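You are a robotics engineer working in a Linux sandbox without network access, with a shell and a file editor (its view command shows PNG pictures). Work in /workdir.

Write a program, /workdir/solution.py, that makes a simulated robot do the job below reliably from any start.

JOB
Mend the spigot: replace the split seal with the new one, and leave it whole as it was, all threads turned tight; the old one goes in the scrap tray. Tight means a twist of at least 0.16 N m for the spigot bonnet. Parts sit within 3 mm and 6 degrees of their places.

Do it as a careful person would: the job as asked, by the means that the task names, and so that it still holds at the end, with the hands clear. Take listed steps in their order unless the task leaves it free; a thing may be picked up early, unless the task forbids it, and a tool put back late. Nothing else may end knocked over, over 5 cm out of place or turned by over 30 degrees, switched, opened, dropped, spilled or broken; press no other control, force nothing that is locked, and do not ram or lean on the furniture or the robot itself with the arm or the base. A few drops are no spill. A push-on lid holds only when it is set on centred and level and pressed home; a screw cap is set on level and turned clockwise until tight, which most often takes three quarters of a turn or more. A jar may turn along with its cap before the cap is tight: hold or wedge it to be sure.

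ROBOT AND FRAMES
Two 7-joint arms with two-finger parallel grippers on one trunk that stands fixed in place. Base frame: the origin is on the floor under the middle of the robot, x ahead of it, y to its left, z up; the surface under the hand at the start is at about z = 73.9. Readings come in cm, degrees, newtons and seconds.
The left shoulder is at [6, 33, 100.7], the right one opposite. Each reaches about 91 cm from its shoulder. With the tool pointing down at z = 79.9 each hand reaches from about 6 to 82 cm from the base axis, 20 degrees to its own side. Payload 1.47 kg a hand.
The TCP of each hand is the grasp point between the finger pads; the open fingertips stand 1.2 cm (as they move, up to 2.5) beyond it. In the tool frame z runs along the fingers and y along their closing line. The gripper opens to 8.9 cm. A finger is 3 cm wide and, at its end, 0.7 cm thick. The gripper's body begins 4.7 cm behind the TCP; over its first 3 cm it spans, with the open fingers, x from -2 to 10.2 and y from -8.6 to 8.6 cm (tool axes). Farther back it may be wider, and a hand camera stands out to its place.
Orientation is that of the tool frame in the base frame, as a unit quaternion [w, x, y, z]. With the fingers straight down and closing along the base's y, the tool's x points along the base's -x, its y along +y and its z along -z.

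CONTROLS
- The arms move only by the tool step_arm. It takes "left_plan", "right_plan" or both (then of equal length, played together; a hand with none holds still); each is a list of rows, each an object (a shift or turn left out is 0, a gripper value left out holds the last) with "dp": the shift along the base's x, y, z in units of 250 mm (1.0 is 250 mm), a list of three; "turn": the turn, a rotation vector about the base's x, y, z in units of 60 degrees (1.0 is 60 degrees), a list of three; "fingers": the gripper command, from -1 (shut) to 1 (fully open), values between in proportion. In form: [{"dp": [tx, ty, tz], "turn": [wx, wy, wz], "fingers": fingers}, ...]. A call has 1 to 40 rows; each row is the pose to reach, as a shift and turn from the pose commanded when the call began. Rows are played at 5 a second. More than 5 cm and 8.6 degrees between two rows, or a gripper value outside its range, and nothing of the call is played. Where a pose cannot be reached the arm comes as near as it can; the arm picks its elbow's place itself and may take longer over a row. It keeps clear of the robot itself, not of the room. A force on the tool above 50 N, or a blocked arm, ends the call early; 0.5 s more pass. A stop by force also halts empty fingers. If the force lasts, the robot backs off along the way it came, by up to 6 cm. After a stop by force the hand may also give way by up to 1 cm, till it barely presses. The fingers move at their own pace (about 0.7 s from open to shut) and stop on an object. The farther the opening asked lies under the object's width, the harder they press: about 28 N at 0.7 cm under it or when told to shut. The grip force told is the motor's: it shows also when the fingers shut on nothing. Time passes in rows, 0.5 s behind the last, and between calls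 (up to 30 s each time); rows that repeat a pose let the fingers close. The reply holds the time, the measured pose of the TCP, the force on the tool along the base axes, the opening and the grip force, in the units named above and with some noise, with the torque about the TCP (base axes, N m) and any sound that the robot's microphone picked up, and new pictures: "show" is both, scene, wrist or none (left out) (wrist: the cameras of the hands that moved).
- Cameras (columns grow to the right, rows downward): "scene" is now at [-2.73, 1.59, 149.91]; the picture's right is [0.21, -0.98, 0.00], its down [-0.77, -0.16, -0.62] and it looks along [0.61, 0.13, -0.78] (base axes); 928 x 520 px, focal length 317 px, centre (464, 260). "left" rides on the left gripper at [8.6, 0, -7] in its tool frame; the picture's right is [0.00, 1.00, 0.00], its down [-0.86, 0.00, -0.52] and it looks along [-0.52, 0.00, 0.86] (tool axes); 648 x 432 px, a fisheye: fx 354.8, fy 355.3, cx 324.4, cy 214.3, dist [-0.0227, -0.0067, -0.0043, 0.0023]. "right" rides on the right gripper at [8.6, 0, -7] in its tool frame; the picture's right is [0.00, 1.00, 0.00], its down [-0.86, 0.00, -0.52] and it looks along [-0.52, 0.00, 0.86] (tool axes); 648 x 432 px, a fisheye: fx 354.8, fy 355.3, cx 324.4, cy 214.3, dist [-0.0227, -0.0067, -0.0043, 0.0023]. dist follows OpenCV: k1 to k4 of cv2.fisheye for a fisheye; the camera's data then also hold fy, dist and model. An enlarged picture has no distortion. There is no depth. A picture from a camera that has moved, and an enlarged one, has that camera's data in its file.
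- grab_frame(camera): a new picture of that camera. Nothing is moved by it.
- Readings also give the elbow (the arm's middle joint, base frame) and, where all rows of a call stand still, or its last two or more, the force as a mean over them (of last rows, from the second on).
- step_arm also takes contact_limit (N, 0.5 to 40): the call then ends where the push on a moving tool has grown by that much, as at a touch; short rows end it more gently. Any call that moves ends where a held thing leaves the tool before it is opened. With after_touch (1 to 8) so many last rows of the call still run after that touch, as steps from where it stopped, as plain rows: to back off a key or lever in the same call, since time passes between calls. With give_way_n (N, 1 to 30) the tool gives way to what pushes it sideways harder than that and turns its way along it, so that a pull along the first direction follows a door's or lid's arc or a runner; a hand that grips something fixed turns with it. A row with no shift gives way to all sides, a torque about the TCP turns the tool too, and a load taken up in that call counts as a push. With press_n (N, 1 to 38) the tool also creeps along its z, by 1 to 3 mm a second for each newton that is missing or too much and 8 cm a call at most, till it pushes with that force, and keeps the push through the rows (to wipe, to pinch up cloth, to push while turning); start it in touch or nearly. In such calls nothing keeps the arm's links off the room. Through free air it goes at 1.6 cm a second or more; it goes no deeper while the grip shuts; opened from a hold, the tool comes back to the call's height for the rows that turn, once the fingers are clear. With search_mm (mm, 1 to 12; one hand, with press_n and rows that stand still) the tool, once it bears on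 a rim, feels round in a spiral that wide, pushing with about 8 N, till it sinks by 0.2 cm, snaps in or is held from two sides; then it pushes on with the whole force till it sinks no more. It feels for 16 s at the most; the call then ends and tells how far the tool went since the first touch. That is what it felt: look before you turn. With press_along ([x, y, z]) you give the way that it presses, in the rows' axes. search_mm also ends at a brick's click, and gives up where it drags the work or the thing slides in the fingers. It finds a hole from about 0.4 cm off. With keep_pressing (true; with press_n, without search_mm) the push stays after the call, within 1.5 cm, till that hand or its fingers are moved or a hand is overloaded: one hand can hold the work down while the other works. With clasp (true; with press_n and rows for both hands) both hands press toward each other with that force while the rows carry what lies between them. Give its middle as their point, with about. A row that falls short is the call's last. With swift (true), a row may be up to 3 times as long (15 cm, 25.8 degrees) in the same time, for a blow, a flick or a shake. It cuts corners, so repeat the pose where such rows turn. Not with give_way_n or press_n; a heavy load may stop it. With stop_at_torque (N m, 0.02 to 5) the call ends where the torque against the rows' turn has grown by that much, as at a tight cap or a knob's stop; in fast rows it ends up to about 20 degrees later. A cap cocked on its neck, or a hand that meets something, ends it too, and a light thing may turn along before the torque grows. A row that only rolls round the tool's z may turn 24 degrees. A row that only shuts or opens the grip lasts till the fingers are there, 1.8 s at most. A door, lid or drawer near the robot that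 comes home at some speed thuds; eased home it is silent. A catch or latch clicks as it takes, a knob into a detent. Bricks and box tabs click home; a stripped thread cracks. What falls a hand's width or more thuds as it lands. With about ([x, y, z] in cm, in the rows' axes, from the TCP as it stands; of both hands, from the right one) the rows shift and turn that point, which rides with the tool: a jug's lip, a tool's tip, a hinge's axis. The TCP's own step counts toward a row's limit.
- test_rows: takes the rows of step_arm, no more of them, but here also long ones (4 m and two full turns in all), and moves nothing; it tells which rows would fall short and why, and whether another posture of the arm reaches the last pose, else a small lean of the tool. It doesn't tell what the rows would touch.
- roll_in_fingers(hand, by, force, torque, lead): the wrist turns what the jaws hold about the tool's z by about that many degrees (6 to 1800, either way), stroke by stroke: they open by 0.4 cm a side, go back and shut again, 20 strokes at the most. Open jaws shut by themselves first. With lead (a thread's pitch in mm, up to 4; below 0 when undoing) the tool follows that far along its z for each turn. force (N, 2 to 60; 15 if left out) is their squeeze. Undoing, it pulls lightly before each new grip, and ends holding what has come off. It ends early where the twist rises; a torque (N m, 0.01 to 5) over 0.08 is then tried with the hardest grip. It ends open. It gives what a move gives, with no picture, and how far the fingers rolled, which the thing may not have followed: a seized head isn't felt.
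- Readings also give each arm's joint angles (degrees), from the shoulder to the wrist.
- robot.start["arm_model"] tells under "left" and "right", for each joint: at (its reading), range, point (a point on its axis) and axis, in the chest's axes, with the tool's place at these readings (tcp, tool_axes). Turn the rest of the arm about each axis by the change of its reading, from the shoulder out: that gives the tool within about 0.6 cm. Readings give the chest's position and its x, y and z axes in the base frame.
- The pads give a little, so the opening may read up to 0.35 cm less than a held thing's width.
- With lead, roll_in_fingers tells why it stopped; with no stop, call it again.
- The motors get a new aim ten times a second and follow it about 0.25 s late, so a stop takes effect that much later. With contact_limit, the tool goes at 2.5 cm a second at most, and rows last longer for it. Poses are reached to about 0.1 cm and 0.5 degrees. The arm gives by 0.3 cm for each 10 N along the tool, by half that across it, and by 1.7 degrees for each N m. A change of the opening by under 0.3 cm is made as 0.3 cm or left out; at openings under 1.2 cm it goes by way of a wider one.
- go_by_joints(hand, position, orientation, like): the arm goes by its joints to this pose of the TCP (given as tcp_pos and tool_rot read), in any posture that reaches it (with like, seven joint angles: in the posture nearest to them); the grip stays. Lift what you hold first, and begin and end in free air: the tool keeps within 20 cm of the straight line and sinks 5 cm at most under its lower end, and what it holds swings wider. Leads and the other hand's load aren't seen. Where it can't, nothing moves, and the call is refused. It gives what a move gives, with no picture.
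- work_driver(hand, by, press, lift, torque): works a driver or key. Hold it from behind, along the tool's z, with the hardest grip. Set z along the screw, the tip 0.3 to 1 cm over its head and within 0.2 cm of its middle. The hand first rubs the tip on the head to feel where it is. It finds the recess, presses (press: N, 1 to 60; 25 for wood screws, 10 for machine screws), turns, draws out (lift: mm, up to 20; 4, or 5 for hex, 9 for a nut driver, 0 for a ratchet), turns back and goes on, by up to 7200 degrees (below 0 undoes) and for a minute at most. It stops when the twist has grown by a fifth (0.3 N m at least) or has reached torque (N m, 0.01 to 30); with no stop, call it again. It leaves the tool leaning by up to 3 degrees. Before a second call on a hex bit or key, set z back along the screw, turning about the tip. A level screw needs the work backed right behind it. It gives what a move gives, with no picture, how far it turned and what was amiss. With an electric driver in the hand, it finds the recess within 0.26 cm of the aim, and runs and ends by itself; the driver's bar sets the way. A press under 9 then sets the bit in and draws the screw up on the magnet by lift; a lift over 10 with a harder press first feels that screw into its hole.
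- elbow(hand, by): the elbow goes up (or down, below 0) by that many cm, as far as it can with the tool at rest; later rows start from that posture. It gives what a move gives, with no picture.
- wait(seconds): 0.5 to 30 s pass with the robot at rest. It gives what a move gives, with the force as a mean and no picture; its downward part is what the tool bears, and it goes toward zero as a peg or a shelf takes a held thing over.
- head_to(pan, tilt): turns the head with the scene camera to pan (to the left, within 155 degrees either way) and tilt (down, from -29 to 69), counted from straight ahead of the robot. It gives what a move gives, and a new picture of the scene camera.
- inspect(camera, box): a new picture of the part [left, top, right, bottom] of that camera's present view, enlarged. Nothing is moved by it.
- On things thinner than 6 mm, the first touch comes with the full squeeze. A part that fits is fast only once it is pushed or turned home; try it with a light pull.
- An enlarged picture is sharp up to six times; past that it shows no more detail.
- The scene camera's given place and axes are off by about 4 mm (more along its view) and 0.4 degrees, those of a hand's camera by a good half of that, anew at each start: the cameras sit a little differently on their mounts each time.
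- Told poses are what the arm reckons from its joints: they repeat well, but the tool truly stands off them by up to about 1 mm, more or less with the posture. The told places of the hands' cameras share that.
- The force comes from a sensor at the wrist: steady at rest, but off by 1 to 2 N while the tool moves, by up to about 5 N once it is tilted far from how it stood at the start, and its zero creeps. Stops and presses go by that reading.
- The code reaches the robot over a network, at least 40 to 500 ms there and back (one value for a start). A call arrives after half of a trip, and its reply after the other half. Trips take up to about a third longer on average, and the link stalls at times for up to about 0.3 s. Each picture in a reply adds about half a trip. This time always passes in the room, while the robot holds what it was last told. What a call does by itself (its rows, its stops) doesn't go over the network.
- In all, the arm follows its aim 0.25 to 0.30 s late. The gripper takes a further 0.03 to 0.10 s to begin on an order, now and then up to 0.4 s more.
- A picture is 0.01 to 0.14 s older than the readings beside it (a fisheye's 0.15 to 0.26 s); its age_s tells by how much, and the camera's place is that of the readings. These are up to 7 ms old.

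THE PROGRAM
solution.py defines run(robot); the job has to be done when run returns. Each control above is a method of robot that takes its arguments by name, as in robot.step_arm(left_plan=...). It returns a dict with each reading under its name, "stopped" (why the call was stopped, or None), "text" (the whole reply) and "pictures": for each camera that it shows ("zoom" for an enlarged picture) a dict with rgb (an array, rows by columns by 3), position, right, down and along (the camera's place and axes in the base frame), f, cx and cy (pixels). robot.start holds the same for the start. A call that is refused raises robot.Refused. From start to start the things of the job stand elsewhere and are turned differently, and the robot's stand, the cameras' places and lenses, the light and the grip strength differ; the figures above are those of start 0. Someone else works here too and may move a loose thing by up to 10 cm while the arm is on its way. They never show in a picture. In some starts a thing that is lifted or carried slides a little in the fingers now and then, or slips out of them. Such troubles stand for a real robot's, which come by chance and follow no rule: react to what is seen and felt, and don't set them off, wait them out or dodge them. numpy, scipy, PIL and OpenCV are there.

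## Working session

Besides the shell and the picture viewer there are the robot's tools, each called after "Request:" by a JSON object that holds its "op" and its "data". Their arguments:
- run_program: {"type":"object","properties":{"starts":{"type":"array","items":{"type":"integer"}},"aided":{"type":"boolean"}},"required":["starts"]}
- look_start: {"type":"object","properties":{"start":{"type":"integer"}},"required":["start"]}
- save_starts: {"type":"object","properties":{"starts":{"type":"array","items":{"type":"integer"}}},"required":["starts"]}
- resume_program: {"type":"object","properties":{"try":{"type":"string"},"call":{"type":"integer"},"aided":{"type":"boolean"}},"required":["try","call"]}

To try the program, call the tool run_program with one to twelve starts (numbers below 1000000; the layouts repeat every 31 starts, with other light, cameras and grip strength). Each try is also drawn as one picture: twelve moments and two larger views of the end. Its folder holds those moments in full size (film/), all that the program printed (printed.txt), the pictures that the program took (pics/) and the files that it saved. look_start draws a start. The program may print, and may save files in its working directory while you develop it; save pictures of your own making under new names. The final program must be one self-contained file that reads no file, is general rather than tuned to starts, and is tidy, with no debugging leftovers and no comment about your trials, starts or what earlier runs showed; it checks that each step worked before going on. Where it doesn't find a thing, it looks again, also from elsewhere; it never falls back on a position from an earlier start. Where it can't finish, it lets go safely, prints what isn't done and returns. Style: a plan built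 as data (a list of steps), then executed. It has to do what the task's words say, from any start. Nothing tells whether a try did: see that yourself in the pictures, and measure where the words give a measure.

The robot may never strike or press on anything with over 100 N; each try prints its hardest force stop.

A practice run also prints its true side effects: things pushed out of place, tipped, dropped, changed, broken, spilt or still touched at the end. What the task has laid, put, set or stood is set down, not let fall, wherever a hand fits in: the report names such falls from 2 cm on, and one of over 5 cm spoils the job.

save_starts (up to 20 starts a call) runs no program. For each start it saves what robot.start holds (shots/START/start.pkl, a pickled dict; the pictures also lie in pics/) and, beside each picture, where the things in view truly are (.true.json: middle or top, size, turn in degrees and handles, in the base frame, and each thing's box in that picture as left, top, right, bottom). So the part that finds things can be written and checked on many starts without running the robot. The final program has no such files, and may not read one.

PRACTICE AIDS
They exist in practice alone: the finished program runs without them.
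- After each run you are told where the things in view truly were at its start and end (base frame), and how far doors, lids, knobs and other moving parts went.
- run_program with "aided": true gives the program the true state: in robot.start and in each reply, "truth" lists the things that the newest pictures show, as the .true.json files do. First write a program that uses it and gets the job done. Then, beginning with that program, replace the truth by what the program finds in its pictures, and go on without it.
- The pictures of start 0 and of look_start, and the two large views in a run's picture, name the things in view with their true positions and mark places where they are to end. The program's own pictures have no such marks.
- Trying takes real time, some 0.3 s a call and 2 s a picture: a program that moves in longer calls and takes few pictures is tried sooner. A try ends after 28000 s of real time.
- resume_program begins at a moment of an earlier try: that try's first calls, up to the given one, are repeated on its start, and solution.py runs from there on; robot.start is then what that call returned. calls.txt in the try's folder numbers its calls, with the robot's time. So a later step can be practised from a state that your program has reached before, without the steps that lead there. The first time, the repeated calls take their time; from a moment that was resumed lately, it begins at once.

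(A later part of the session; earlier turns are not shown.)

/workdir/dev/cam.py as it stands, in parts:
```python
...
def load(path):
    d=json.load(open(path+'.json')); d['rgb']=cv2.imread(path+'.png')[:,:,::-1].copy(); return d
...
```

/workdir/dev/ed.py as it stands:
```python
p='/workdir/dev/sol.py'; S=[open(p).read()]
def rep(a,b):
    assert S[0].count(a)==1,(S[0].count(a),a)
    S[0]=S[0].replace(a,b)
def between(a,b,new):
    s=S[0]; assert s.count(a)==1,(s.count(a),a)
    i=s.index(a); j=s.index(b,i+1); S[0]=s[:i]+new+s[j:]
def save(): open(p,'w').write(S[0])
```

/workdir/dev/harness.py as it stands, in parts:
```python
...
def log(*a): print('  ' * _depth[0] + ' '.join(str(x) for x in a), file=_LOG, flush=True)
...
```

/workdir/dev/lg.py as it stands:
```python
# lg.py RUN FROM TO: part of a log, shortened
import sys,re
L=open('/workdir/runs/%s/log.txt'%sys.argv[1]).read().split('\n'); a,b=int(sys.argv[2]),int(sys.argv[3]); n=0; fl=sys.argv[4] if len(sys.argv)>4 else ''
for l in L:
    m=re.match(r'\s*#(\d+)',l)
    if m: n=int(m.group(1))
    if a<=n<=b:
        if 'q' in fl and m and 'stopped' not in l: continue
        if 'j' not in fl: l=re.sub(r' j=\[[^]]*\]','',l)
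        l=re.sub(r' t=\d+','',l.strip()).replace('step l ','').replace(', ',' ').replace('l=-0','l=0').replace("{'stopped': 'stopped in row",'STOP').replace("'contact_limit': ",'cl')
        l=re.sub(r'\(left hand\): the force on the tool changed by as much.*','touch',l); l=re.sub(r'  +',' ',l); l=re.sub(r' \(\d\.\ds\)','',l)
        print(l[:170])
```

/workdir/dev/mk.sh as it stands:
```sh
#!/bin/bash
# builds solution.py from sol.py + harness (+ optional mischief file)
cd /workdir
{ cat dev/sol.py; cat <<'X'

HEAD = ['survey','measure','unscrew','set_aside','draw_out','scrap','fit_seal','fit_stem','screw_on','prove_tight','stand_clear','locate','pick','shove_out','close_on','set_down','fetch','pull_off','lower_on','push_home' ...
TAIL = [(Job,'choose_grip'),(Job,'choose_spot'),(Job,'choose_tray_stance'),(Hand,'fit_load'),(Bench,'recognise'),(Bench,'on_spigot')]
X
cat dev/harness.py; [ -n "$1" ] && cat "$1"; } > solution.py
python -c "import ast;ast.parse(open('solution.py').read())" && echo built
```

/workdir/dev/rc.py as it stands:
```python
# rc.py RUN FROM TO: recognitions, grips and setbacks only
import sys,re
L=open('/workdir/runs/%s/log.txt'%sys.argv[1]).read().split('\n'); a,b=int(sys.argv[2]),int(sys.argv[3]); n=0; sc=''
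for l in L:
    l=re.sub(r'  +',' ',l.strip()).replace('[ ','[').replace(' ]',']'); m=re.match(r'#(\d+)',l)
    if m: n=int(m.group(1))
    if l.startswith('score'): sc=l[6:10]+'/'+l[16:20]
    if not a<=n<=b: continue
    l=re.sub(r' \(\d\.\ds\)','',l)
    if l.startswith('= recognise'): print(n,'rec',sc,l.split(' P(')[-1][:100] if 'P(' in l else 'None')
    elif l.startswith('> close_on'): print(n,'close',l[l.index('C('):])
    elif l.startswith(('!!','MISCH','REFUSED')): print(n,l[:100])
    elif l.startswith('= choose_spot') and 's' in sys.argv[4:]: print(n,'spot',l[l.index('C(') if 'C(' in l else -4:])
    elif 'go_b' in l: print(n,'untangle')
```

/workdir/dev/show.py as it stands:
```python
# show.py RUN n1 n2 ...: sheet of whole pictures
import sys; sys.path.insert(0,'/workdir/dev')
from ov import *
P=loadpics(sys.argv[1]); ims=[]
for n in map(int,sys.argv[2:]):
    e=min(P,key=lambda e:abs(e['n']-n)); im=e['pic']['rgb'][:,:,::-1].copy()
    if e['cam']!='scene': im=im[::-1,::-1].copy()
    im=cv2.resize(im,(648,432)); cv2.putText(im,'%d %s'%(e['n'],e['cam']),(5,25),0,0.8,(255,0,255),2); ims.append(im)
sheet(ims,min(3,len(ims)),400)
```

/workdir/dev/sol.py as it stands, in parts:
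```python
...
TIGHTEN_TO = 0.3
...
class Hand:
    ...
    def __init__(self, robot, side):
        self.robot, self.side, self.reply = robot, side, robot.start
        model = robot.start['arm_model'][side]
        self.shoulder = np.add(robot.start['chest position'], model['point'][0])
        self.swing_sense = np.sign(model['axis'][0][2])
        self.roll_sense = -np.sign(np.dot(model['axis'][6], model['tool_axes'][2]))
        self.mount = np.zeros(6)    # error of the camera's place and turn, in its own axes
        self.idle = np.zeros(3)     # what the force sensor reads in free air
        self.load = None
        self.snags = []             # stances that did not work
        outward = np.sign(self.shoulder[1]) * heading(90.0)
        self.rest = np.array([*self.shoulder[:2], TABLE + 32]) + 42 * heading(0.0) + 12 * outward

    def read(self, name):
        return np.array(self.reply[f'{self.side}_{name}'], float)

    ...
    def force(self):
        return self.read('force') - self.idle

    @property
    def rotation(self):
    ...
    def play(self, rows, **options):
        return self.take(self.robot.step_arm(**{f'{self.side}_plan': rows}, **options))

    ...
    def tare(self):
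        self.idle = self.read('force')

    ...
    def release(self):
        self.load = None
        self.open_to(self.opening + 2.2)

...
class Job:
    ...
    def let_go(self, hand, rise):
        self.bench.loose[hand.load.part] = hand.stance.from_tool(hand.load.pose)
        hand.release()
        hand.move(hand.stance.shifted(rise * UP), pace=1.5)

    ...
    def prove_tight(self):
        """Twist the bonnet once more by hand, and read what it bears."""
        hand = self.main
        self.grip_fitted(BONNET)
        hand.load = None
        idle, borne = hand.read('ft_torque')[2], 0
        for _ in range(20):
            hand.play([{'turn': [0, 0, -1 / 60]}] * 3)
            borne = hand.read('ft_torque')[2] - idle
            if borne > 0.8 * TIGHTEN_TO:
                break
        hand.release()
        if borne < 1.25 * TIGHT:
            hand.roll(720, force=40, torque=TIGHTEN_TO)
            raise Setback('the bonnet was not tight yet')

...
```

```bash
cd /workdir/dev; cat > /tmp/e1.py <<'X'
from ed import *
rep("""        self.idle = np.zeros(3)     # what the force sensor reads in free air
""", """        self.idle = np.zeros(6)     # the force and torque that the sensor reads in free air
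""")
rep("""        return self.read('force') - self.idle

""", """        return self.read('force') - self.idle[:3]

    @property
    def torque(self):
        return self.read('ft_torque') - self.idle[3:]

""")
rep("self.idle = self.read('force')", "self.idle = np.r_[self.read('force'), self.read('ft_torque')]")
between("        idle, borne = hand.read('ft_torque')[2], 0", "        hand.release()\n        if borne", """        for _ in range(20):
            hand.play([{'turn': [0, 0, -1 / 60]}] * 3)
            if hand.torque[2] > 0.8 * TIGHTEN_TO:
                break
        borne = hand.torque[2]
""")
save()
X
PYTHONPATH=. python /tmp/e1.py; cat mis2.py; bash mk.sh dev/mis2.py
```

```text
# ======================= dev mischief: let go somewhere along the natural way =======================
def mischief(g):
    seed = int(abs(g.start['left_tcp_pos'][0]) * 100 + abs(g.start['right_tcp_pos'][1]) * 1e4) + SALT
    rng = np.random.default_rng(seed)
    plan = {}
    for p in PARTS_:
        back = p in (BONNET, STEM) and rng.random() < 0.5
        plan[p.name] = [back, rng.uniform(*WAY)]
    play = Hand.play
    def pl(self, rows, **options):
        load, bench = self.load, g.job.bench
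        if load and load.part.name in plan and 'dp' in rows[0] and not options and self.force[2] > -4:
            back, left = plan[load.part.name]
            if load.part in (OLD_SEAL, NEW_SEAL) or back == (NEW_SEAL in bench.fitted):
                ways = np.cumsum(np.linalg.norm(np.diff([[0, 0, 0]] + [r['dp'] for r in rows], axis=0), axis=1)) * 25
                if ways[-1] < left: plan[load.part.name][1] -= ways[-1]
                else:
                    k = int(np.argmax(ways >= left)); del plan[load.part.name]
                    f = float(np.clip(2 * (self.opening + 1.5) / FULL_OPENING - 1, -1, 1))
                    k0 = max(k - 1, 0)
                    rows = rows[:k0] + [dict(r, fingers=f) for r in rows[k0:k + 2]]; rows += rows[-1:]
                    log('MISCHIEF drop', load.part.name, 'back' if back else 'out', 'at', self.stance.tcp + 25 * np.array(rows[k]['dp']), 'rel', self.stance.tcp + 25 * np.array(rows[k]['dp']) - bench.spigot)
                    self.load = None; play(self, rows); self.load = load
                    raise Slipped('dropped on purpose')
        return play(self, rows, **options)
    Hand.play = pl
SALT, WAY, PARTS_ = 0, (2, 30), (BONNET, STEM, OLD_SEAL, NEW_SEAL)
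built
```

Request:
{"op": "run_program", "data": {"starts": [26,0,29,301,302,303,304,305], "aided": true}}

```text
start 26: the program ran to its end; ended at 689 s after 346 calls; force stops 0; side effects: none; picture: runs/029_start26/film.png
truly, at the start (base frame, cm): new seal middle [43.3, 13.2, 75.9], turned 133.0 degrees; spigot stem middle [55.0, 20.0, 85.9], turned -90.0 degrees; spigot bonnet middle [55.0, 20.0, 84.4], turned -90.0 degrees; scrap top [58.6, 3.4, 74.4], turned 48.0 degrees; scrap tray middle [58.6, 3.4, 75.1], turned 48.0 degrees
truly, at the end (base frame, cm): new seal middle [55.1, 20.0, 82.5], turned 129.0 degrees; spigot stem middle [57.0, 38.8, 75.0], turned -40.0 degrees; spigot bonnet middle [54.0, 34.0, 76.5], turned -29.0 degrees; split seal middle [59.1, 4.2, 75.7], turned 145.0 degrees; scrap top [58.6, 3.3, 74.4], turned 48.0 degrees; dispenser knob middle [48.9, 73.9, 76.2], turned -90.0 degrees; granola name card middle [55.5, 73.9, 76.1], turned -90.0 degrees; portion wheel middle [37.2, 73.0, 76.1], turned -90.0 degrees; wheel chute middle [63.5, 72.5, 77.3], turned -90.0 degrees
Setback: dropped on purpose.
Setback: dropped on purpose.
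Setback: dropped on purpose.
Setback: the stem is no longer where it was.
Setback: the stem is no longer where it was.
Setback: the stem is no longer where it was.
Setback: the stem is no longer where it was.
Setback: the stem slipped out of the fingers.
Setback: the stem slipped out of the fingers.
Not done: put the stem back (the stem slipped out of the fingers); screw the bonnet on; check that the bonnet is tight.
calls 346 time 689 cpu 58

start 0: the program ran to its end; ended at 905 s after 375 calls; force stops 0; side effects: bt bonnet on the floor; picture: runs/029_start0/film.png
truly, at the start (base frame, cm): new seal middle [52.5, 8.3, 75.9], turned -60.0 degrees; spigot stem middle [65.0, 10.0, 85.9], turned -90.0 degrees; spigot bonnet middle [65.0, 10.0, 84.4], turned -90.0 degrees; scrap top [50.7, -4.1, 74.4], turned 83.0 degrees; scrap tray middle [50.7, -4.1, 75.1], turned 83.0 degrees
truly, at the end (base frame, cm): spigot stem middle [65.0, 10.0, 85.9], turned 142.0 degrees; split seal middle [53.4, -1.7, 76.3], turned -167.0 degrees; scrap top [50.7, -4.1, 74.4], turned 83.0 degrees; portion wheel middle [47.2, 63.0, 76.1], turned -90.0 degrees; dispenser knob middle [58.9, 63.9, 76.2], turned -90.0 degrees; granola name card middle [65.5, 63.9, 76.1], turned -90.0 degrees; portion wheel middle [47.2, 71.5, 76.1], turned -90.0 degrees; dispenser knob middle [58.9, 71.5, 76.2], turned -90.0 degrees; wheel chute middle [73.5, 62.5, 77.3], turned -90.0 degrees; drying rest middle [60.0, 71.5, 74.9], turned -90.0 degrees; almonds name card middle [65.5, 71.5, 76.1], turned -90.0 degrees
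Setback: the bonnet slipped out of the fingers.
Setback: dropped on purpose.
Setback: dropped on purpose.
Setback: the stem slipped out of the fingers.
Setback: dropped on purpose.
Setback: dropped on purpose.
Setback: the bonnet is no longer where it was.
Setback: the bonnet is no longer where it was.
Setback: the bonnet is no longer where it was.
Setback: the bonnet is no longer where it was.
Setback: the bonnet is no longer where it was.
Not done: screw the bonnet on (the bonnet is no longer where it was); check that the bonnet is tight.
calls 375 time 905 cpu 105

start 29: the program ran to its end; ended at 676 s after 311 calls; force stops 0; side effects: none; picture: runs/029_start29/film.png
truly, at the start (base frame, cm): new seal middle [50.2, 0.7, 75.9], turned -13.0 degrees; spigot stem middle [60.0, 10.0, 85.9], turned -90.0 degrees; spigot bonnet middle [60.0, 10.0, 84.4], turned -90.0 degrees; scrap top [65.1, -12.3, 74.4], turned -128.0 degrees; scrap tray middle [65.1, -12.3, 75.1], turned -128.0 degrees
truly, at the end (base frame, cm): spigot stem middle [60.1, 10.0, 85.9], turned -115.0 degrees; spigot bonnet middle [60.0, 10.0, 84.4], turned -80.0 degrees; split seal middle [65.0, -11.6, 75.7], turned 160.0 degrees; scrap top [65.1, -12.4, 74.4], turned -128.0 degrees; portion wheel middle [42.2, 63.0, 76.1], turned -90.0 degrees; dispenser knob middle [53.9, 63.9, 76.2], turned -90.0 degrees; granola name card middle [60.5, 63.9, 76.1], turned -90.0 degrees; wheel chute middle [68.5, 62.5, 77.3], turned -90.0 degrees; dispenser knob middle [53.9, 71.5, 76.2], turned -90.0 degrees; portion wheel middle [42.2, 71.5, 76.1], turned -90.0 degrees; almonds name card middle [60.5, 71.5, 76.1], turned -90.0 degrees; drying rest middle [55.0, 71.5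, 74.9], turned -90.0 degrees; wheel chute middle [68.5, 71.5, 77.3], turned -90.0 degrees
Setback: dropped on purpose.
Setback: dropped on purpose.
Setback: dropped on purpose.
Setback: dropped on purpose.
The spigot is mended.
calls 311 time 676 cpu 27

start 301: the program ran to its end; ended at 467 s after 206 calls; force stops 0; side effects: bt cup on the floor; picture: runs/029_start301/film.png
truly, at the start (base frame, cm): new seal middle [35.1, -1.6, 75.9], turned 33.0 degrees; spigot stem middle [55.0, 10.0, 85.9], turned -90.0 degrees; spigot bonnet middle [55.0, 10.0, 84.4], turned -90.0 degrees; scrap top [53.6, -5.7, 74.4], turned 122.0 degrees; scrap tray middle [53.6, -5.7, 75.1], turned 122.0 degrees
truly, at the end (base frame, cm): spigot stem middle [55.6, 14.6, 77.6], turned -78.0 degrees; spigot bonnet middle [54.7, 30.4, 76.5], turned 39.0 degrees; split seal middle [54.0, -5.6, 76.3], turned -150.0 degrees; scrap top [53.7, -5.7, 74.4], turned 122.0 degrees; dispenser knob middle [48.9, 63.9, 76.2], turned -90.0 degrees; granola name card middle [55.5, 63.9, 76.1], turned -90.0 degrees; portion wheel middle [37.2, 63.0, 76.1], turned -90.0 degrees; wheel chute middle [63.5, 62.5, 77.3], turned -90.0 degrees; dispenser knob middle [48.9, 71.5, 76.2], turned -90.0 degrees; almonds name card middle [55.5, 71.5, 76.1], turned -90.0 degrees; drying rest middle [50.0, 71.5, 74.9], turned -90.0 degrees; portion wheel middle [37.2, 71.5, 76.1], turned -90.0 degrees; wheel chute middle [63.5, 71.5, 77.3], turned -90.0 degrees
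Setback: dropped on purpose.
Setback: dropped on purpose.
Setback: the new seal was not where the fingers went.
Setback: dropped on purpose.
Not done: push the new seal home (the new seal is nowhere to be seen); put the stem back; screw the bonnet on; check that the bonnet is tight.
calls 206 time 466 cpu 10

start 302: the program ran to its end; ended at 1107 s after 663 calls; force stops 0; side effects: none; picture: runs/029_start302/film.png
truly, at the start (base frame, cm): new seal middle [49.4, -12.7, 75.9], turned 52.0 degrees; spigot stem middle [55.0, 5.0, 85.9], turned -90.0 degrees; spigot bonnet middle [55.0, 5.0, 84.4], turned -90.0 degrees; scrap top [58.3, -11.7, 74.4], turned -88.0 degrees; scrap tray middle [58.3, -11.7, 75.1], turned -88.0 degrees
truly, at the end (base frame, cm): new seal middle [42.5, -7.5, 75.3], turned -41.0 degrees; spigot stem middle [38.4, 4.0, 75.0], turned 54.0 degrees; spigot bonnet middle [52.0, 20.0, 76.5], turned 130.0 degrees; split seal middle [58.7, -11.8, 76.3], turned -173.0 degrees; scrap top [58.3, -11.8, 74.4], turned -88.0 degrees; dispenser knob middle [48.9, 58.9, 76.2], turned -90.0 degrees; granola name card middle [55.5, 58.9, 76.1], turned -90.0 degrees; portion wheel middle [37.2, 58.0, 76.1], turned -90.0 degrees; wheel chute middle [63.5, 57.5, 77.3], turned -90.0 degrees; dispenser knob middle [48.9, 66.5, 76.2], turned -90.0 degrees; almonds name card middle [55.5, 66.5, 76.1], turned -90.0 degrees; drying rest middle [50.0, 66.5, 74.9], turned -90.0 degrees; portion wheel middle [37.2, 66.5, 76.1], turned -90.0 degrees; wheel chute middle [63.5, 66.5, 77.3], turned -90.0 degrees; dispenser knob middle [48.9, 74.1, 76.2], turned -90.0 degrees
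Setback: dropped on purpose.
Setback: dropped on purpose.
Setback: dropped on purpose.
Setback: the new seal cannot be brought upright.
Setback: the new seal cannot be brought upright.
Setback: the new seal cannot be brought upright.
Setback: the new seal cannot be brought upright.
Setback: the new seal cannot be brought upright.
Not done: push the new seal home (the new seal cannot be brought upright); put the stem back; screw the bonnet on; check that the bonnet is tight.
calls 663 time 1106 cpu 57

start 303: the program ran to its end; ended at 647 s after 291 calls; force stops 0; side effects: none; picture: runs/029_start303/film.png
truly, at the start (base frame, cm): new seal middle [52.6, -5.6, 75.9], turned 28.0 degrees; spigot stem middle [55.0, 20.0, 85.9], turned -90.0 degrees; spigot bonnet middle [55.0, 20.0, 84.4], turned -90.0 degrees; scrap top [42.4, 8.3, 74.4], turned -21.0 degrees; scrap tray middle [42.4, 8.3, 75.1], turned -21.0 degrees
truly, at the end (base frame, cm): spigot stem middle [55.0, 19.9, 85.9], turned -75.0 degrees; spigot bonnet middle [55.0, 20.0, 84.4], turned 67.0 degrees; split seal middle [41.1, 8.0, 75.7], turned 164.0 degrees; scrap top [42.4, 8.2, 74.4], turned -22.0 degrees; dispenser knob middle [48.9, 73.9, 76.2], turned -90.0 degrees; granola name card middle [55.5, 73.9, 76.1], turned -90.0 degrees; portion wheel middle [37.2, 73.0, 76.1], turned -90.0 degrees; wheel chute middle [63.5, 72.5, 77.3], turned -90.0 degrees
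Setback: dropped on purpose.
Setback: dropped on purpose.
Setback: dropped on purpose.
Setback: dropped on purpose.
Setback: the bonnet slipped out of the fingers.
Setback: the bonnet was not where the fingers went.
Setback: the bonnet was not where the fingers went.
The spigot is mended.
calls 291 time 647 cpu 31

start 304: the program ran to its end; ended at 429 s after 158 calls; force stops 0; side effects: bt bonnet on the floor; picture: runs/029_start304/film.png
truly, at the start (base frame, cm): new seal middle [65.7, 18.8, 75.9], turned 160.0 degrees; spigot stem middle [65.0, 10.0, 85.9], turned -90.0 degrees; spigot bonnet middle [65.0, 10.0, 84.4], turned -90.0 degrees; scrap top [69.8, -13.0, 74.4], turned -83.0 degrees
truly, at the end (base frame, cm): new seal middle [65.7, 18.8, 75.9], turned 160.0 degrees; spigot stem middle [65.0, 10.0, 85.9], turned -90.0 degrees; spigot bonnet middle [21.9, 35.1, 2.5], turned 18.0 degrees; scrap top [69.8, -13.0, 74.4], turned -83.0 degrees; portion wheel middle [47.2, 63.0, 76.1], turned -90.0 degrees; dispenser knob middle [58.9, 63.9, 76.2], turned -90.0 degrees; granola name card middle [65.5, 63.9, 76.1], turned -90.0 degrees; portion wheel middle [47.2, 71.5, 76.1], turned -90.0 degrees; dispenser knob middle [58.9, 71.5, 76.2], turned -90.0 degrees; wheel chute middle [73.5, 62.5, 77.3], turned -90.0 degrees; drying rest middle [60.0, 71.5, 74.9], turned -90.0 degrees; almonds name card middle [65.5, 71.5, 76.1], turned -90.0 degrees
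Setback: dropped on purpose.
Not done: set the bonnet aside (the bonnet is nowhere to be seen); lift the stem out; set the stem aside; pull the split seal out; put the split seal in the scrap tray; push the new seal home; put the stem back; screw the bonnet on; check that the bonnet is tight.
calls 158 time 428 cpu 6

start 305: the program ran to its end; ended at 718 s after 297 calls; force stops 0; side effects: none; picture: runs/029_start305/film.png
truly, at the start (base frame, cm): new seal middle [43.3, 13.2, 75.9], turned 133.0 degrees; spigot stem middle [55.0, 20.0, 85.9], turned -90.0 degrees; spigot bonnet middle [55.0, 20.0, 84.4], turned -90.0 degrees; scrap top [58.6, 3.4, 74.4], turned 48.0 degrees; scrap tray middle [58.6, 3.4, 75.1], turned 48.0 degrees
truly, at the end (base frame, cm): spigot stem middle [55.1, 20.0, 85.9], turned -70.0 degrees; spigot bonnet middle [55.0, 20.0, 84.4], turned 136.0 degrees; split seal middle [58.9, 3.2, 75.7], turned 46.0 degrees; scrap top [58.6, 3.3, 74.4], turned 48.0 degrees; dispenser knob middle [48.9, 73.9, 76.2], turned -90.0 degrees; granola name card middle [55.5, 73.9, 76.1], turned -90.0 degrees; portion wheel middle [37.2, 73.0, 76.1], turned -90.0 degrees; wheel chute middle [63.5, 72.5, 77.3], turned -90.0 degrees
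Setback: dropped on purpose.
Setback: dropped on purpose.
Setback: dropped on purpose.
Setback: dropped on purpose.
The spigot is mended.
calls 297 time 718 cpu 30
```

```bash
cd /workdir; grep -n "MISCHIEF" runs/029_start302/log.txt | cut -c1-120; python dev/rc.py 029_start302 95 215 | cut -c1-170 | head -50
```

```text
40:    MISCHIEF drop bonnet out at [54.14  8.73 94.55] rel [-0.86  3.71 20.55]
119:    MISCHIEF drop stem out at [48.58  4.42 89.52] rel [-6.42 -0.59 15.52]
197:    MISCHIEF drop new seal out at [53.88  1.4  90.29] rel [-1.12 -3.62 16.29]
97 rec 0.62/0.44 [58.64 -11.75 74.45] [0. 0. 1.]) err [-0.06 -0.05 0.04] tilt 0
101 rec 0.66/0.48 [49.44 -12.76 74.] [0. 0. 1.]) err [0.04 -0.06 -0.02] tilt 0
104 rec 0.66/0.46 [49.44 -12.71 74.] [0. 0. 1.]) err [0.04 -0.01 -0.02] tilt 0
104 close C(0.0 left S([49.44 -12.71 79.1] y90 l0) w1.5)
110 MISCHIEF drop new seal out at [53.88 1.4 90.29] rel [-1.12 -3.62 16.29]
111 !! lower_on Slipped dropped on purpose
115 rec 0.65/0.39 [64.36 -3.24 75.27] [0.26 0.96 0.]) err [-0.04 0.08 -0.03] tilt 90
122 rec 0.54/0.32 [64.28 -3.46 75.27] [0.27 0.96 0.]) err [-0.12 -0.14 -0.03] tilt 90
123 close C(11.7 right S([64.73 -1.83 77.12] y255 l20) w2.5)
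137 rec 0.60/0.32 [41.1 -8.8 75.27] [0.72 0.69 0.]) err [-0.14 -0.1 -0.03] tilt 90
144 rec 0.64/0.39 [41.3 -8.75 75.27] [0.71 0.71 0.]) err [0.04 -0.02 -0.03] tilt 90
145 close C(8.9 left S([42.79 -7.26 76.75] y44 l0) w2.5)
159 rec 0.64/0.38 [41.12 -8.92 75.27] [0.72 0.69 0.]) err [-0.02 -0.01 -0.03] tilt 90
163 rec 0.64/0.38 [41.1 -8.93 75.27] [0.72 0.69 0.]) err [-0.04 -0.03 -0.03] tilt 90
163 close C(8.9 left S([42.62 -7.48 76.75] y44 l0) w2.5)
177 rec 0.62/0.38 [41.15 -8.81 75.27] [0.73 0.69 0.]) err [0.03 -0.02 -0.03] tilt 90
181 rec 0.65/0.38 [41.18 -8.81 75.27] [0.72 0.69 0.]) err [0.04 -0. -0.03] tilt 90
181 close C(8.9 left S([42.7 -7.36 76.75] y43 l0) w2.5)
195 rec 0.63/0.39 [41.14 -8.89 75.27] [0.72 0.7 0.]) err [-0. 0.02 -0.03] tilt 90
199 rec 0.65/0.39 [41.13 -8.87 75.27] [0.73 0.69 0.]) err [0.01 0.02 -0.03] tilt 90
199 close C(8.9 left S([42.66 -7.43 76.75] y44 l0) w2.5)
213 rec 0.64/0.39 [41.14 -8.83 75.27] [0.72 0.7 0.]) err [-0. -0.02 -0.03] tilt 90
```

```bash
cd /workdir; python dev/lg.py 029_start302 123 158 q | cut -c1-170 | head -50
```

```text
> close_on new seal P([64.28 -3.46 75.27] [0.27 0.96 0. ]) C(11.7 right S([64.73 -1.83 77.12] y255 l20) w2.5)
= pick right
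> set_down right .
= choose_spot new seal C(8.2 right S([42.34 -7.66 77.15] y225 l20) w2.4)
= choose_spot new seal C(3.8 right S([42.34 -7.66 77.15] y225 l20) w2.4)
#133 step r p=[42.37 -7.74 77.19] y=225 l=20 F=[0.2 0.7 0.1] T=-0.01 o=2.44 {cl3} STOP 8 (right hand): the force on the tool changed by as much as was asked; the commande
= set_down True
> pick new seal
> locate new seal
score 0.58 next 0.32 least 0.60
score 0.60 next 0.32 least 0.38
= recognise new seal P([41.1 -8.8 75.27] [0.72 0.69 0. ]) err [-0.14 -0.1 -0.03] tilt 90
= locate P([41.1 -8.8 75.27] [0.72 0.69 0. ]) err [-0.14 -0.1 -0.03] tilt 90
= choose_grip new seal C(8.9 left S([42.62 -7.35 76.75] y44 l0) w2.5)
score 0.62 next 0.39 least 0.60
score 0.64 next 0.39 least 0.38
= recognise new seal P([41.3 -8.75 75.27] [0.71 0.71 0. ]) err [ 0.04 -0.02 -0.03] tilt 90
> close_on new seal P([41.3 -8.75 75.27] [0.71 0.71 0. ]) C(8.9 left S([42.79 -7.26 76.75] y44 l0) w2.5)
= pick left
> set_down left .
= choose_spot new seal C(3.8 left S([42.6 -7.42 76.77] y44 l0) w2.4)
= choose_spot new seal C(3.8 left S([42.6 -7.42 76.77] y44 l0) w2.4)
#155 p=[42.61 -7.51 76.8] y=44 l=1 F=[0.1 0.8 0.5] T=0.01 o=2.40 {cl3} STOP 8 touch
= set_down True
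> pick new seal
> locate new seal
```

```bash
cd /workdir; grep -n "MISCHIEF" runs/029_start26/log.txt | cut -c1-120; python dev/rc.py 029_start26 45 346 | grep -v "close C(0" | cut -c1-150 | awk 'NR<4 || NR>14' | head -64
```

```text
78:    MISCHIEF drop stem out at [54.29 25.53 90.88] rel [-0.69  5.54 16.88]
126:    MISCHIEF drop split seal out at [57.65  6.59 84.07] rel [  2.67 -13.41  10.07]
210:    MISCHIEF drop new seal out at [44.96 14.26 84.  ] rel [-10.03  -5.73  10.  ]
53 MISCHIEF drop stem out at [54.29 25.53 90.88] rel [-0.69 5.54 16.88]
54 !! set_down Slipped dropped on purpose
58 rec 0.77/0.56 [54.07 33.98 74.] [0. 0. 1.]) err [0.07 -0.02 -0.03] tilt 0
114 rec 0.68/0.49 [43.31 13.24 74.] [0. 0. 1.]) err [0.01 0.04 -0.02] tilt 0
120 MISCHIEF drop new seal out at [44.96 14.26 84.] rel [-10.03 -5.73 10.]
121 !! lower_on Slipped dropped on purpose
125 rec 0.71/0.47 [43.21 13.29 74.] [0. 0. 1.]) err [-0.09 0.09 -0.02] tilt 0
129 rec 0.69/0.48 [43.24 13.27 74.] [0. 0. 1.]) err [-0.06 0.07 -0.02] tilt 0
167 rec 0.66/0.54 [54.06 34. 74.] [0. 0. 1.]) err [0.06 -0. -0.03] tilt 0
167 rec 0.54/0.34 [54.99 29.74 75.91] [0.03 -0.99 -0.14]) err [-0.03 0.07 0.28] tilt 91
169 rec 0.66/0.46 [54.08 34. 74.] [0. 0. 1.]) err [0.08 -0. -0.03] tilt 0
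169 rec 0.35/0.34 None
169 !! pick Setback the stem is no longer where it was
171 rec 0.64/0.53 [54.04 34.02 74.] [0. 0. 1.]) err [0.04 0.02 -0.03] tilt 0
171 rec 0.51/0.33 [55. 29.73 75.91] [0.02 -0.99 -0.14]) err [-0.04 0.06 0.28] tilt 91
175 rec 0.75/0.54 [54.09 33.93 74.] [0. 0. 1.]) err [0.09 -0.07 -0.03] tilt 0
175 rec 0.63/0.47 [55. 29.61 75.91] [0.04 -0.99 -0.14]) err [0.01 -0.06 0.28] tilt 91
176 close C(9.3 left S([55.06 27.94 77.57] y91 l20) w2.4)
190 rec 0.71/0.50 [54.03 33.97 74.] [0. 0. 1.]) err [0.03 -0.03 -0.03] tilt 0
190 rec 0.71/0.34 [54.04 42.94 75.46] [0.01 -0.99 -0.14]) err [0.06 -0.03 0.03] tilt 98
194 rec 0.22/0.21 None
194 rec 0.22/0.21 None
194 !! pick Setback the stem is no longer where it was
196 rec 0.22/0.21 None
196 rec 0.22/0.21 None
199 rec 0.78/0.47 [53.99 34.05 74.] [0. 0. 1.]) err [-0.01 0.05 -0.03] tilt 0
199 rec 0.31/0.18 None
204 rec 0.31/0.18 None
213 rec 0.71/0.52 [54.02 34.01 74.] [0. 0. 1.]) err [0.02 0.01 -0.03] tilt 0
213 rec 0.71/0.52 None
221 rec 0.77/0.56 [54.02 34.07 74.] [0. 0. 1.]) err [0.02 0.07 -0.03] tilt 0
221 rec 0.65/0.29 [54.01 43.03 75.46] [0.01 -0.99 -0.14]) err [0.03 0.06 0.03] tilt 98
226 rec 0.78/0.45 [53.99 34.06 74.] [0. 0. 1.]) err [-0.01 0.06 -0.03] tilt 0
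226 rec 0.33/0.19 None
226 !! pick Setback the stem is no longer where it was
228 rec 0.78/0.46 [53.99 34.06 74.] [0. 0. 1.]) err [-0.01 0.06 -0.03] tilt 0
228 rec 0.33/0.19 None
231 rec 0.22/0.19 None
231 rec 0.22/0.19 None
241 rec 0.77/0.56 [53.98 34.04 74.] [0. 0. 1.]) err [-0.02 0.04 -0.03] tilt 0
241 rec 0.65/0.26 [53.95 43.01 75.46] [0.01 -0.99 -0.14]) err [-0.01 0.04 0.03] tilt 98
246 rec 0.23/0.20 None
246 rec 0.23/0.20 None
246 !! pick Setback the stem is no longer where it was
248 rec 0.23/0.20 None
248 rec 0.23/0.20 None
251 rec 0.69/0.49 [54.04 33.93 74.] [0. 0. 1.]) err [0.04 -0.07 -0.03] tilt 0
251 rec 0.74/0.37 [54.06 42.93 75.46] [0. -0.99 -0.14]) err [0.07 -0.04 0.03] tilt 98
253 rec 0.69/0.50 [54.06 33.92 74.] [0. 0. 1.]) err [0.06 -0.08 -0.03] tilt 0
253 rec 0.74/0.37 [54.07 42.93 75.46] [0. -0.99 -0.14]) err [0.07 -0.04 0.03] tilt 98
253 close C(9.9 left S([54.07 41.54 77.17] y90 l35) w2.4)
267 rec 0.68/0.49 [54.05 33.97 74.] [0. 0. 1.]) err [0.05 -0.03 -0.03] tilt 0
267 rec 0.71/0.36 [54.1 42.81 75.46] [-0. -0.99 -0.14]) err [0.09 -0.06 0.03] tilt 98
271 rec 0.71/0.50 [54.05 33.95 74.] [0. 0. 1.]) err [0.05 -0.05 -0.03] tilt 0
271 rec 0.69/0.36 [54.09 42.79 75.46] [-0. -0.99 -0.14]) err [0.09 -0.08 0.03] tilt 98
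271 close C(9.9 left S([54.09 41.39 77.17] y90 l35) w2.4)
276 !! pick Slipped the stem slipped out of the fingers
280 rec 0.71/0.50 [54.06 33.97 74.] [0. 0. 1.]) err [0.06 -0.03 -0.03] tilt 0
280 rec 0.69/0.30 [54.11 43.4 75.46] [-0.01 -0.99 -0.14]) err [0.07 -0.07 0.03] tilt 98
284 rec 0.68/0.48 [54.09 33.96 74.] [0. 0. 1.]) err [0.09 -0.04 -0.03] tilt 0
284 rec 0.69/0.33 [54.08 43.39 75.46] [-0. -0.99 -0.14]) err [0.07 -0.08 0.03] tilt 98
284 close C(9.9 left S([54.09 42. 77.17] y89 l35) w2.4)
298 rec 0.67/0.48 [54.05 33.97 74.] [0. 0. 1.]) err [0.05 -0.03 -0.03] tilt 0
298 rec 0.73/0.35 [54.13 42.89 75.46] [-0.03 -0.99 -0.14]) err [0.03 -0.07 0.03] tilt 98
```

```bash
cd /workdir; python dev/lg.py 029_start26 176 194 q | cut -c1-150 | head -30;  python dev/lg.py 029_start26 272 277 | cut -c1-150; python dev/show.py 029_start26 169 175 194 199 226 271
```

```text
> close_on stem P([55. 29.61 75.91] [ 0.04 -0.99 -0.14]) C(9.3 left S([55.06 27.94 77.57] y91 l20) w2.4)
= pick left
> set_down left .
= choose_spot stem C(5.5 left S([54. 41.76 77.02] y91 l28) w2.4)
= choose_spot stem C(3.1 left S([54. 41.76 77.02] y91 l28) w2.4)
#186 p=[54.02 41.79 77.66] y=91 l=28 F=[0.0 -0.1 0.1] T=0.01 o=2.35 {cl3} STOP 5 touch
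= set_down True
> pick stem
> locate stem
score 0.71 next 0.50 least 0.60
score 0.71 next 0.50 least 0.38
= recognise bonnet P([54.03 33.97 74. ] [0. 0. 1.]) err [ 0.03 -0.03 -0.03] tilt 0
score 0.69 next 0.34 least 0.60
score 0.71 next 0.34 least 0.38
= recognise stem P([54.04 42.94 75.46] [ 0.01 -0.99 -0.14]) err [ 0.06 -0.03 0.03] tilt 98
= locate P([54.04 42.94 75.46] [ 0.01 -0.99 -0.14]) err [ 0.06 -0.03 0.03] tilt 98
= choose_grip stem C(2.6 left S([54.06 40.3 77.17] y90 l-28) w2.4)
score 0.17 next 0.17 least 0.60
score 0.22 next 0.21 least 0.38
= recognise bonnet None
= recognise stem None
!! pick Setback the stem is no longer where it was
> fit_stem stem
> lower_on stem 10.37 8.80
> fetch stem
> pick stem
> locate stem
#272 p=[54.06 41.32 77.14] y=90 l=35 F=[0.1 0.0 0.1] T=-0.01 o=4.95 {cl6}
#274 look left
#275 p=[54.06 41.32 77.15] y=90 l=35 F=[0.0 0.1 0.2] T=-0.01 o=2.35
#276 p=[54.04 41.38 80.21] y=90 l=35 F=[0.1 -0.1 -0.4] T=-0.03 o=0.00 STOP 6 (left hand): the held thing left the tool; the commanded pose is now the 
!! pick Slipped the stem slipped out of the fingers
> after_slip
#277 p=[54.02 41.37 80.17] y=90 l=35 F=[0.0 -0.1 -0.3] T=-0.01 o=5.60
```

View /tmp/a.png

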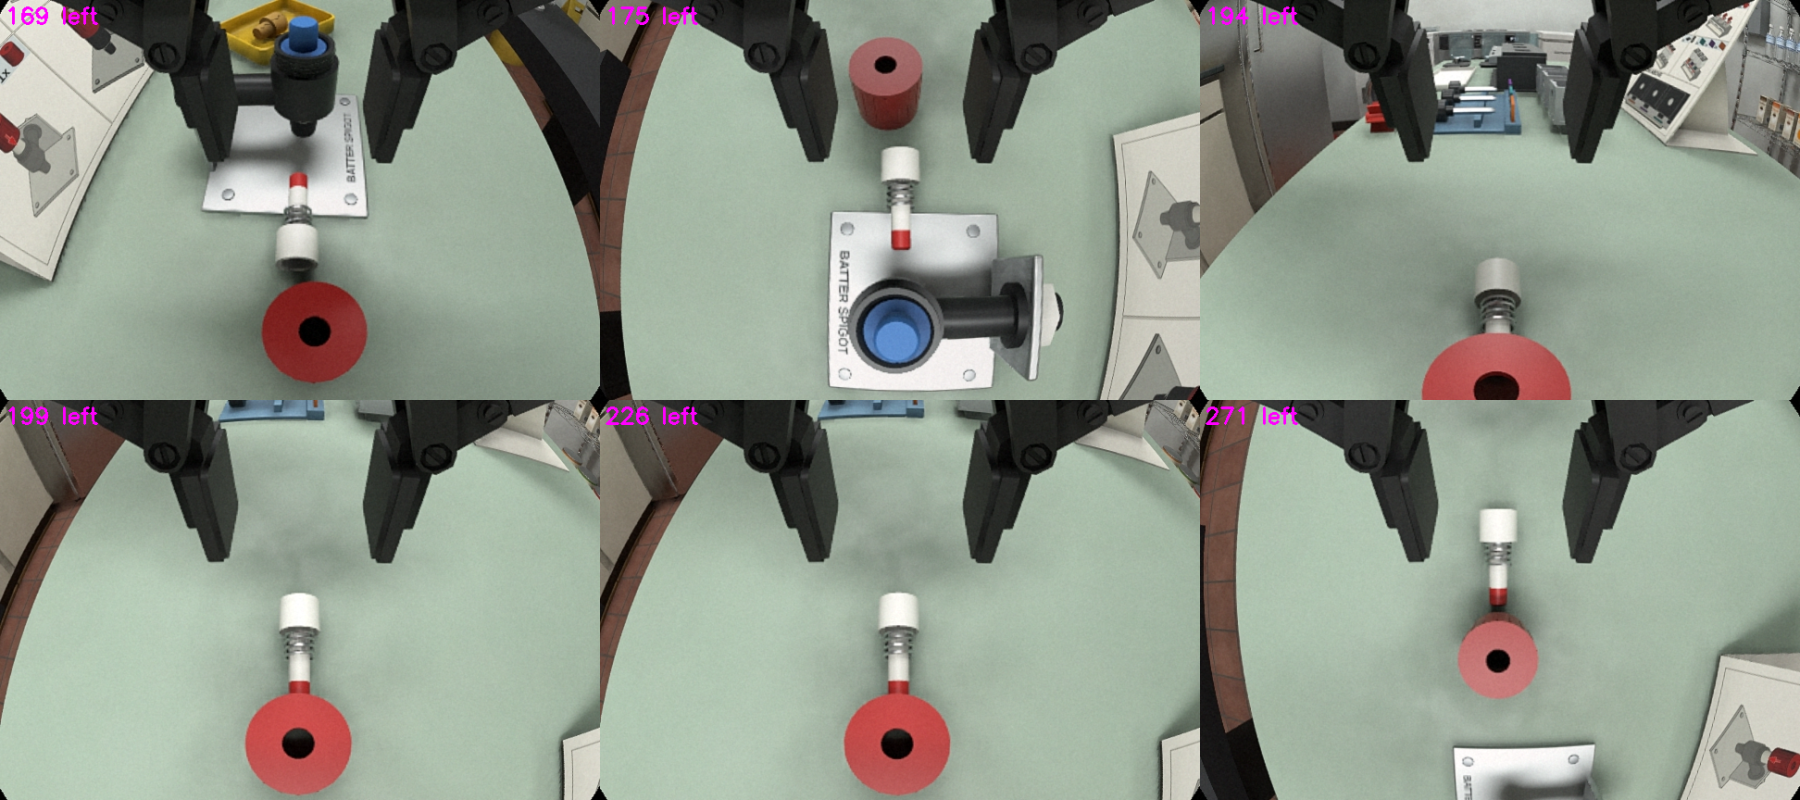

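```bash
cd /workdir; for r in 029_start304 029_start301 029_start0 023_start16; do echo == $r; n=$(grep -n MISCHIEF runs/$r/log.txt | tail -1 | cut -d: -f1); tail -n +$n runs/$r/log.txt | grep -E "MISCHIEF|heard|look|^ *#[0-9]+ wait" | sed -E 's/ F=.*j=\[[^]]*\]//' | head -7 | cut -c1-150; done; python - <<'X'
import pickle,re
for r,name in (('029_start304','spigot bonnet'),('029_start301','new seal'),('029_start0','spigot bonnet'),('023_start16','spigot bonnet')):
    L=open(f'runs/{r}/log.txt').read(); i=L.rindex('MISCHIEF'); n=int(re.search(r'#(\d+)',L[i:]).group(1))
    P=pickle.load(open(f'runs/{r}/pics.pkl','rb'))
    print(r,[(p['n'],t['centre']) for p in P if n<=p['n']<n+30 for t in p['truth'] if t['name']==name])
X
```

```text
== 029_start304
    MISCHIEF drop bonnet out at [62.14 15.71 92.98] rel [-2.83  5.72 18.98]
    #31 step l t=156 p=[61.92, 16.15, 91.45] y=317 l=-0  {'heard': 'thud'}
  #32 step l t=158 p=[61.92, 16.16, 91.45] y=317 l=-0  {'heard': 'thud, thud'}
  #33 wait l t=160 p=[61.92, 16.16, 91.45] y=317 l=-0 {'seconds': 1.5} 
    #35 look left
    #40 look left
    #43 look left
== 029_start301
    MISCHIEF drop new seal out at [37.84  7.71 83.33] rel [-17.16  -2.23   9.33]
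    #95 step l t=249 p=[39.71, 7.96, 83.35] y=90 l=-0  {'heard': 'thud, thud, thud, thud'}
  #96 step l t=251 p=[39.69, 7.96, 83.35] y=90 l=-0  {'heard': 'thud, thud, thud, thud'}
  #97 wait l t=253 p=[39.69, 7.96, 83.35] y=90 l=-0 {'seconds': 1.5} 
          #99 look left
          #103 look left
          #104 look scene
== 029_start0
    MISCHIEF drop bonnet back at [58.98 32.26 81.59] rel [-5.98 22.29  7.59]
  #241 wait l t=547 p=[59.52, 30.38, 81.61] y=90 l=-0 {'seconds': 1.5} {'heard': 'thud, thud'}
          #243 look left
          #247 look left
          #248 look scene
          #251 look left
          #255 look left
== 023_start16
    MISCHIEF drop bonnet S([72.15  6.3  95.  ] y270 l-14) rel [ 2.12 -3.72 21.  ]
    #32 step l t=156 p=[72.15, 6.34, 95.04] y=270 l=-14  {'heard': 'thud'}
  #33 step l t=158 p=[72.15, 6.34, 95.04] y=270 l=-14  {'heard': 'thud, thud'}
  #34 wait l t=160 p=[72.15, 6.34, 95.04] y=270 l=-14 {'seconds': 1.5} 
    #36 look left
    #43 look right
    #50 look left
029_start304 [(35, [21.9, 35.1, 2.5]), (40, [21.9, 35.1, 2.5]), (43, [21.9, 35.1, 2.5]), (44, [21.9, 35.1, 2.5]), (48, [21.9, 35.1, 2.5]), (51, [21.9, 35.1, 2.5]), (54, [21.9, 35.1, 2.5]), (57, [21.9, 35.1, 2.5]), (59, [21.9, 35.1, 2.5]), (60, [21.9, 35.1, 2.5])]
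029_start301 [(99, [211.7, 123.0, 1.3]), (103, [211.7, 123.0, 1.3]), (104, [211.7, 123.0, 1.3]), (108, [211.7, 123.0, 1.3]), (111, [211.7, 123.0, 1.3]), (114, [211.7, 123.0, 1.3]), (117, [211.7, 123.0, 1.3]), (119, [211.7, 123.0, 1.3]), (120, [211.7, 123.0, 1.3]), (124, [211.7, 123.0, 1.3])]
029_start0 [(243, [96.0, 52.3, 2.2]), (247, [96.0, 52.3, 2.2]), (248, [96.0, 52.3, 2.2]), (251, [96.0, 52.3, 2.2]), (255, [96.0, 52.3, 2.2]), (260, [96.0, 52.3, 2.2]), (264, [96.0, 52.3, 2.2]), (266, [96.0, 52.3, 2.2])]
023_start16 [(36, [189.6, 14.1, 2.2]), (43, [249.5, 13.9, 2.2]), (50, [249.5, 13.9, 2.2])]
```

```bash
cd /workdir; python dev/lg.py 029_start0 228 243 | cut -c1-170 | tail -n 28; python dev/lg.py 029_start301 76 97 | cut -c1-170 | tail -n 42
```

```text
#229 p=[58.09 35.94 85.94] y=105 l=0 F=[-0.1 1.0 0.0] T=-0.03 o=6.95
#230 p=[58.07 36.01 86.05] y=90 l=0 F=[-0.2 1.0 0.3] T=-0.02 o=6.95
#232 look left
score 0.79 next 0.56 least 0.60
score 0.79 next 0.56 least 0.38
= recognise bonnet P([58.02 35.94 74. ] [0. 0. 1.]) err [-0.08 -0.06 -0.03] tilt 0
> close_on bonnet P([58.02 35.94 74. ] [0. 0. 1.]) C(0.0 left S([58.02 35.94 77.45] y90 l0) w4.4)
#233 p=[57.98 35.97 77.39] y=90 l=0 F=[-0.4 1.1 0.3] T=-0.03 o=6.95 {cl6}
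#235 look left
#236 p=[57.98 35.97 77.39] y=90 l=0 F=[-0.5 0.9 0.3] T=-0.03 o=4.28
#238 look left
= fit_load bonnet (P([ 0.06 -0. 3.37] [ 0. -0. -1.]) 0.73) err [-0.02 -0.09 -0.01] tilt 0
= pick left
= fetch left
MISCHIEF drop bonnet back at [58.98 32.26 81.59] rel [-5.98 22.29 7.59]
#239 p=[59.53 30.34 81.61] y=90 l=0 F=[-0.4 1.1 0.4] T=-0.04 o=5.76
!! lower_on Slipped dropped on purpose
> after_slip
#240 p=[59.52 30.38 81.61] y=90 l=0 F=[-0.4 1.1 0.3] T=-0.03 o=6.69
#241 wait l p=[59.52 30.38 81.61] y=90 l=0 F=[-0.4 1.1 0.3] T=-0.03 o=6.69 {'seconds': 1.5} {'heard': 'thud thud'}
> screw_on
> lower_on bonnet 15.00 8.85
> fetch bonnet
> pick bonnet
> locate bonnet
#243 look left
= recognise bonnet None
= choose_grip bonnet C(0.0 left S([59.53 30.34 77.45] y90 l0) w4.4)
score 0.62 next 0.46 least 0.38
= recognise new seal P([35.1 -1.65 74. ] [0. 0. 1.]) err [-0. -0.05 -0.02] tilt 0
> close_on new seal P([35.1 -1.65 74. ] [0. 0. 1.]) C(0.0 left S([35.1 -1.65 79.1 ] y90 l0) w1.5)
#80 p=[35.11 -1.63 79.14] y=90 l=0 F=[-0.2 -0.3 0.5] T=-0.01 o=4.51 {cl6}
#82 look left
#83 p=[35.1 -1.66 85.93] y=90 l=0 F=[-0.1 -0.4 0.1] T=-0.01 o=4.51
!! close_on Setback the new seal was not where the fingers went
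> fit_seal new seal
> lower_on new seal 9.05 8.45
> fetch new seal
> pick new seal
> locate new seal
#85 look left
score 0.65 next 0.57 least 0.60
score 0.65 next 0.57 least 0.38
= recognise new seal P([34.03 7.15 74. ] [0. 0. 1.]) err [ 0.03 -0.15 -0.02] tilt 0
= locate P([34.03 7.15 74. ] [0. 0. 1.]) err [ 0.03 -0.15 -0.02] tilt 0
= choose_grip new seal C(0.0 left S([34.03 7.15 79.1 ] y90 l0) w1.5)
#86 p=[34.05 7.13 85.97] y=90 l=0 F=[-0.2 -0.3 0.3] T=-0.01 o=4.51
#88 look left
score 0.66 next 0.47 least 0.60
score 0.66 next 0.47 least 0.38
= recognise new seal P([34.02 7.22 74. ] [0. 0. 1.]) err [ 0.02 -0.08 -0.02] tilt 0
> close_on new seal P([34.02 7.22 74. ] [0. 0. 1.]) C(0.0 left S([34.02 7.22 79.1 ] y90 l0) w1.5)
#89 p=[34.02 7.23 79.12] y=90 l=0 F=[-0.4 0.0 0.3] T=0.00 o=4.51 {cl6}
#91 look left
#92 p=[34.03 7.22 79.13] y=90 l=0 F=[-0.3 0.0 0.3] T=-0.01 o=1.54
#94 look left
= fit_load new seal (P([-0.22 0. 5.34] [ 0. -0. -1.]) 0.69) err [ 0.03 0.12 -0.22] tilt 0
= pick left
= fetch left
MISCHIEF drop new seal out at [37.84 7.71 83.33] rel [-17.16 -2.23 9.33]
#95 p=[39.71 7.96 83.35] y=90 l=0 F=[-0.3 0.0 0.2] T=-0.02 o=3.01 {'heard': 'thud thud thud thud'}
!! lower_on Slipped dropped on purpose
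> after_slip
#96 p=[39.69 7.96 83.35] y=90 l=0 F=[-0.4 -0.2 0.3] T=-0.02 o=5.73 {'heard': 'thud thud thud thud'}
#97 wait l p=[39.69 7.96 83.35] y=90 l=0 F=[-0.4 -0.2 0.2] T=-0.02 o=5.73 {'seconds': 1.5}
> fit_seal new seal
> lower_on new seal 9.05 8.45
> fetch new seal
> pick new seal
> locate new seal
```

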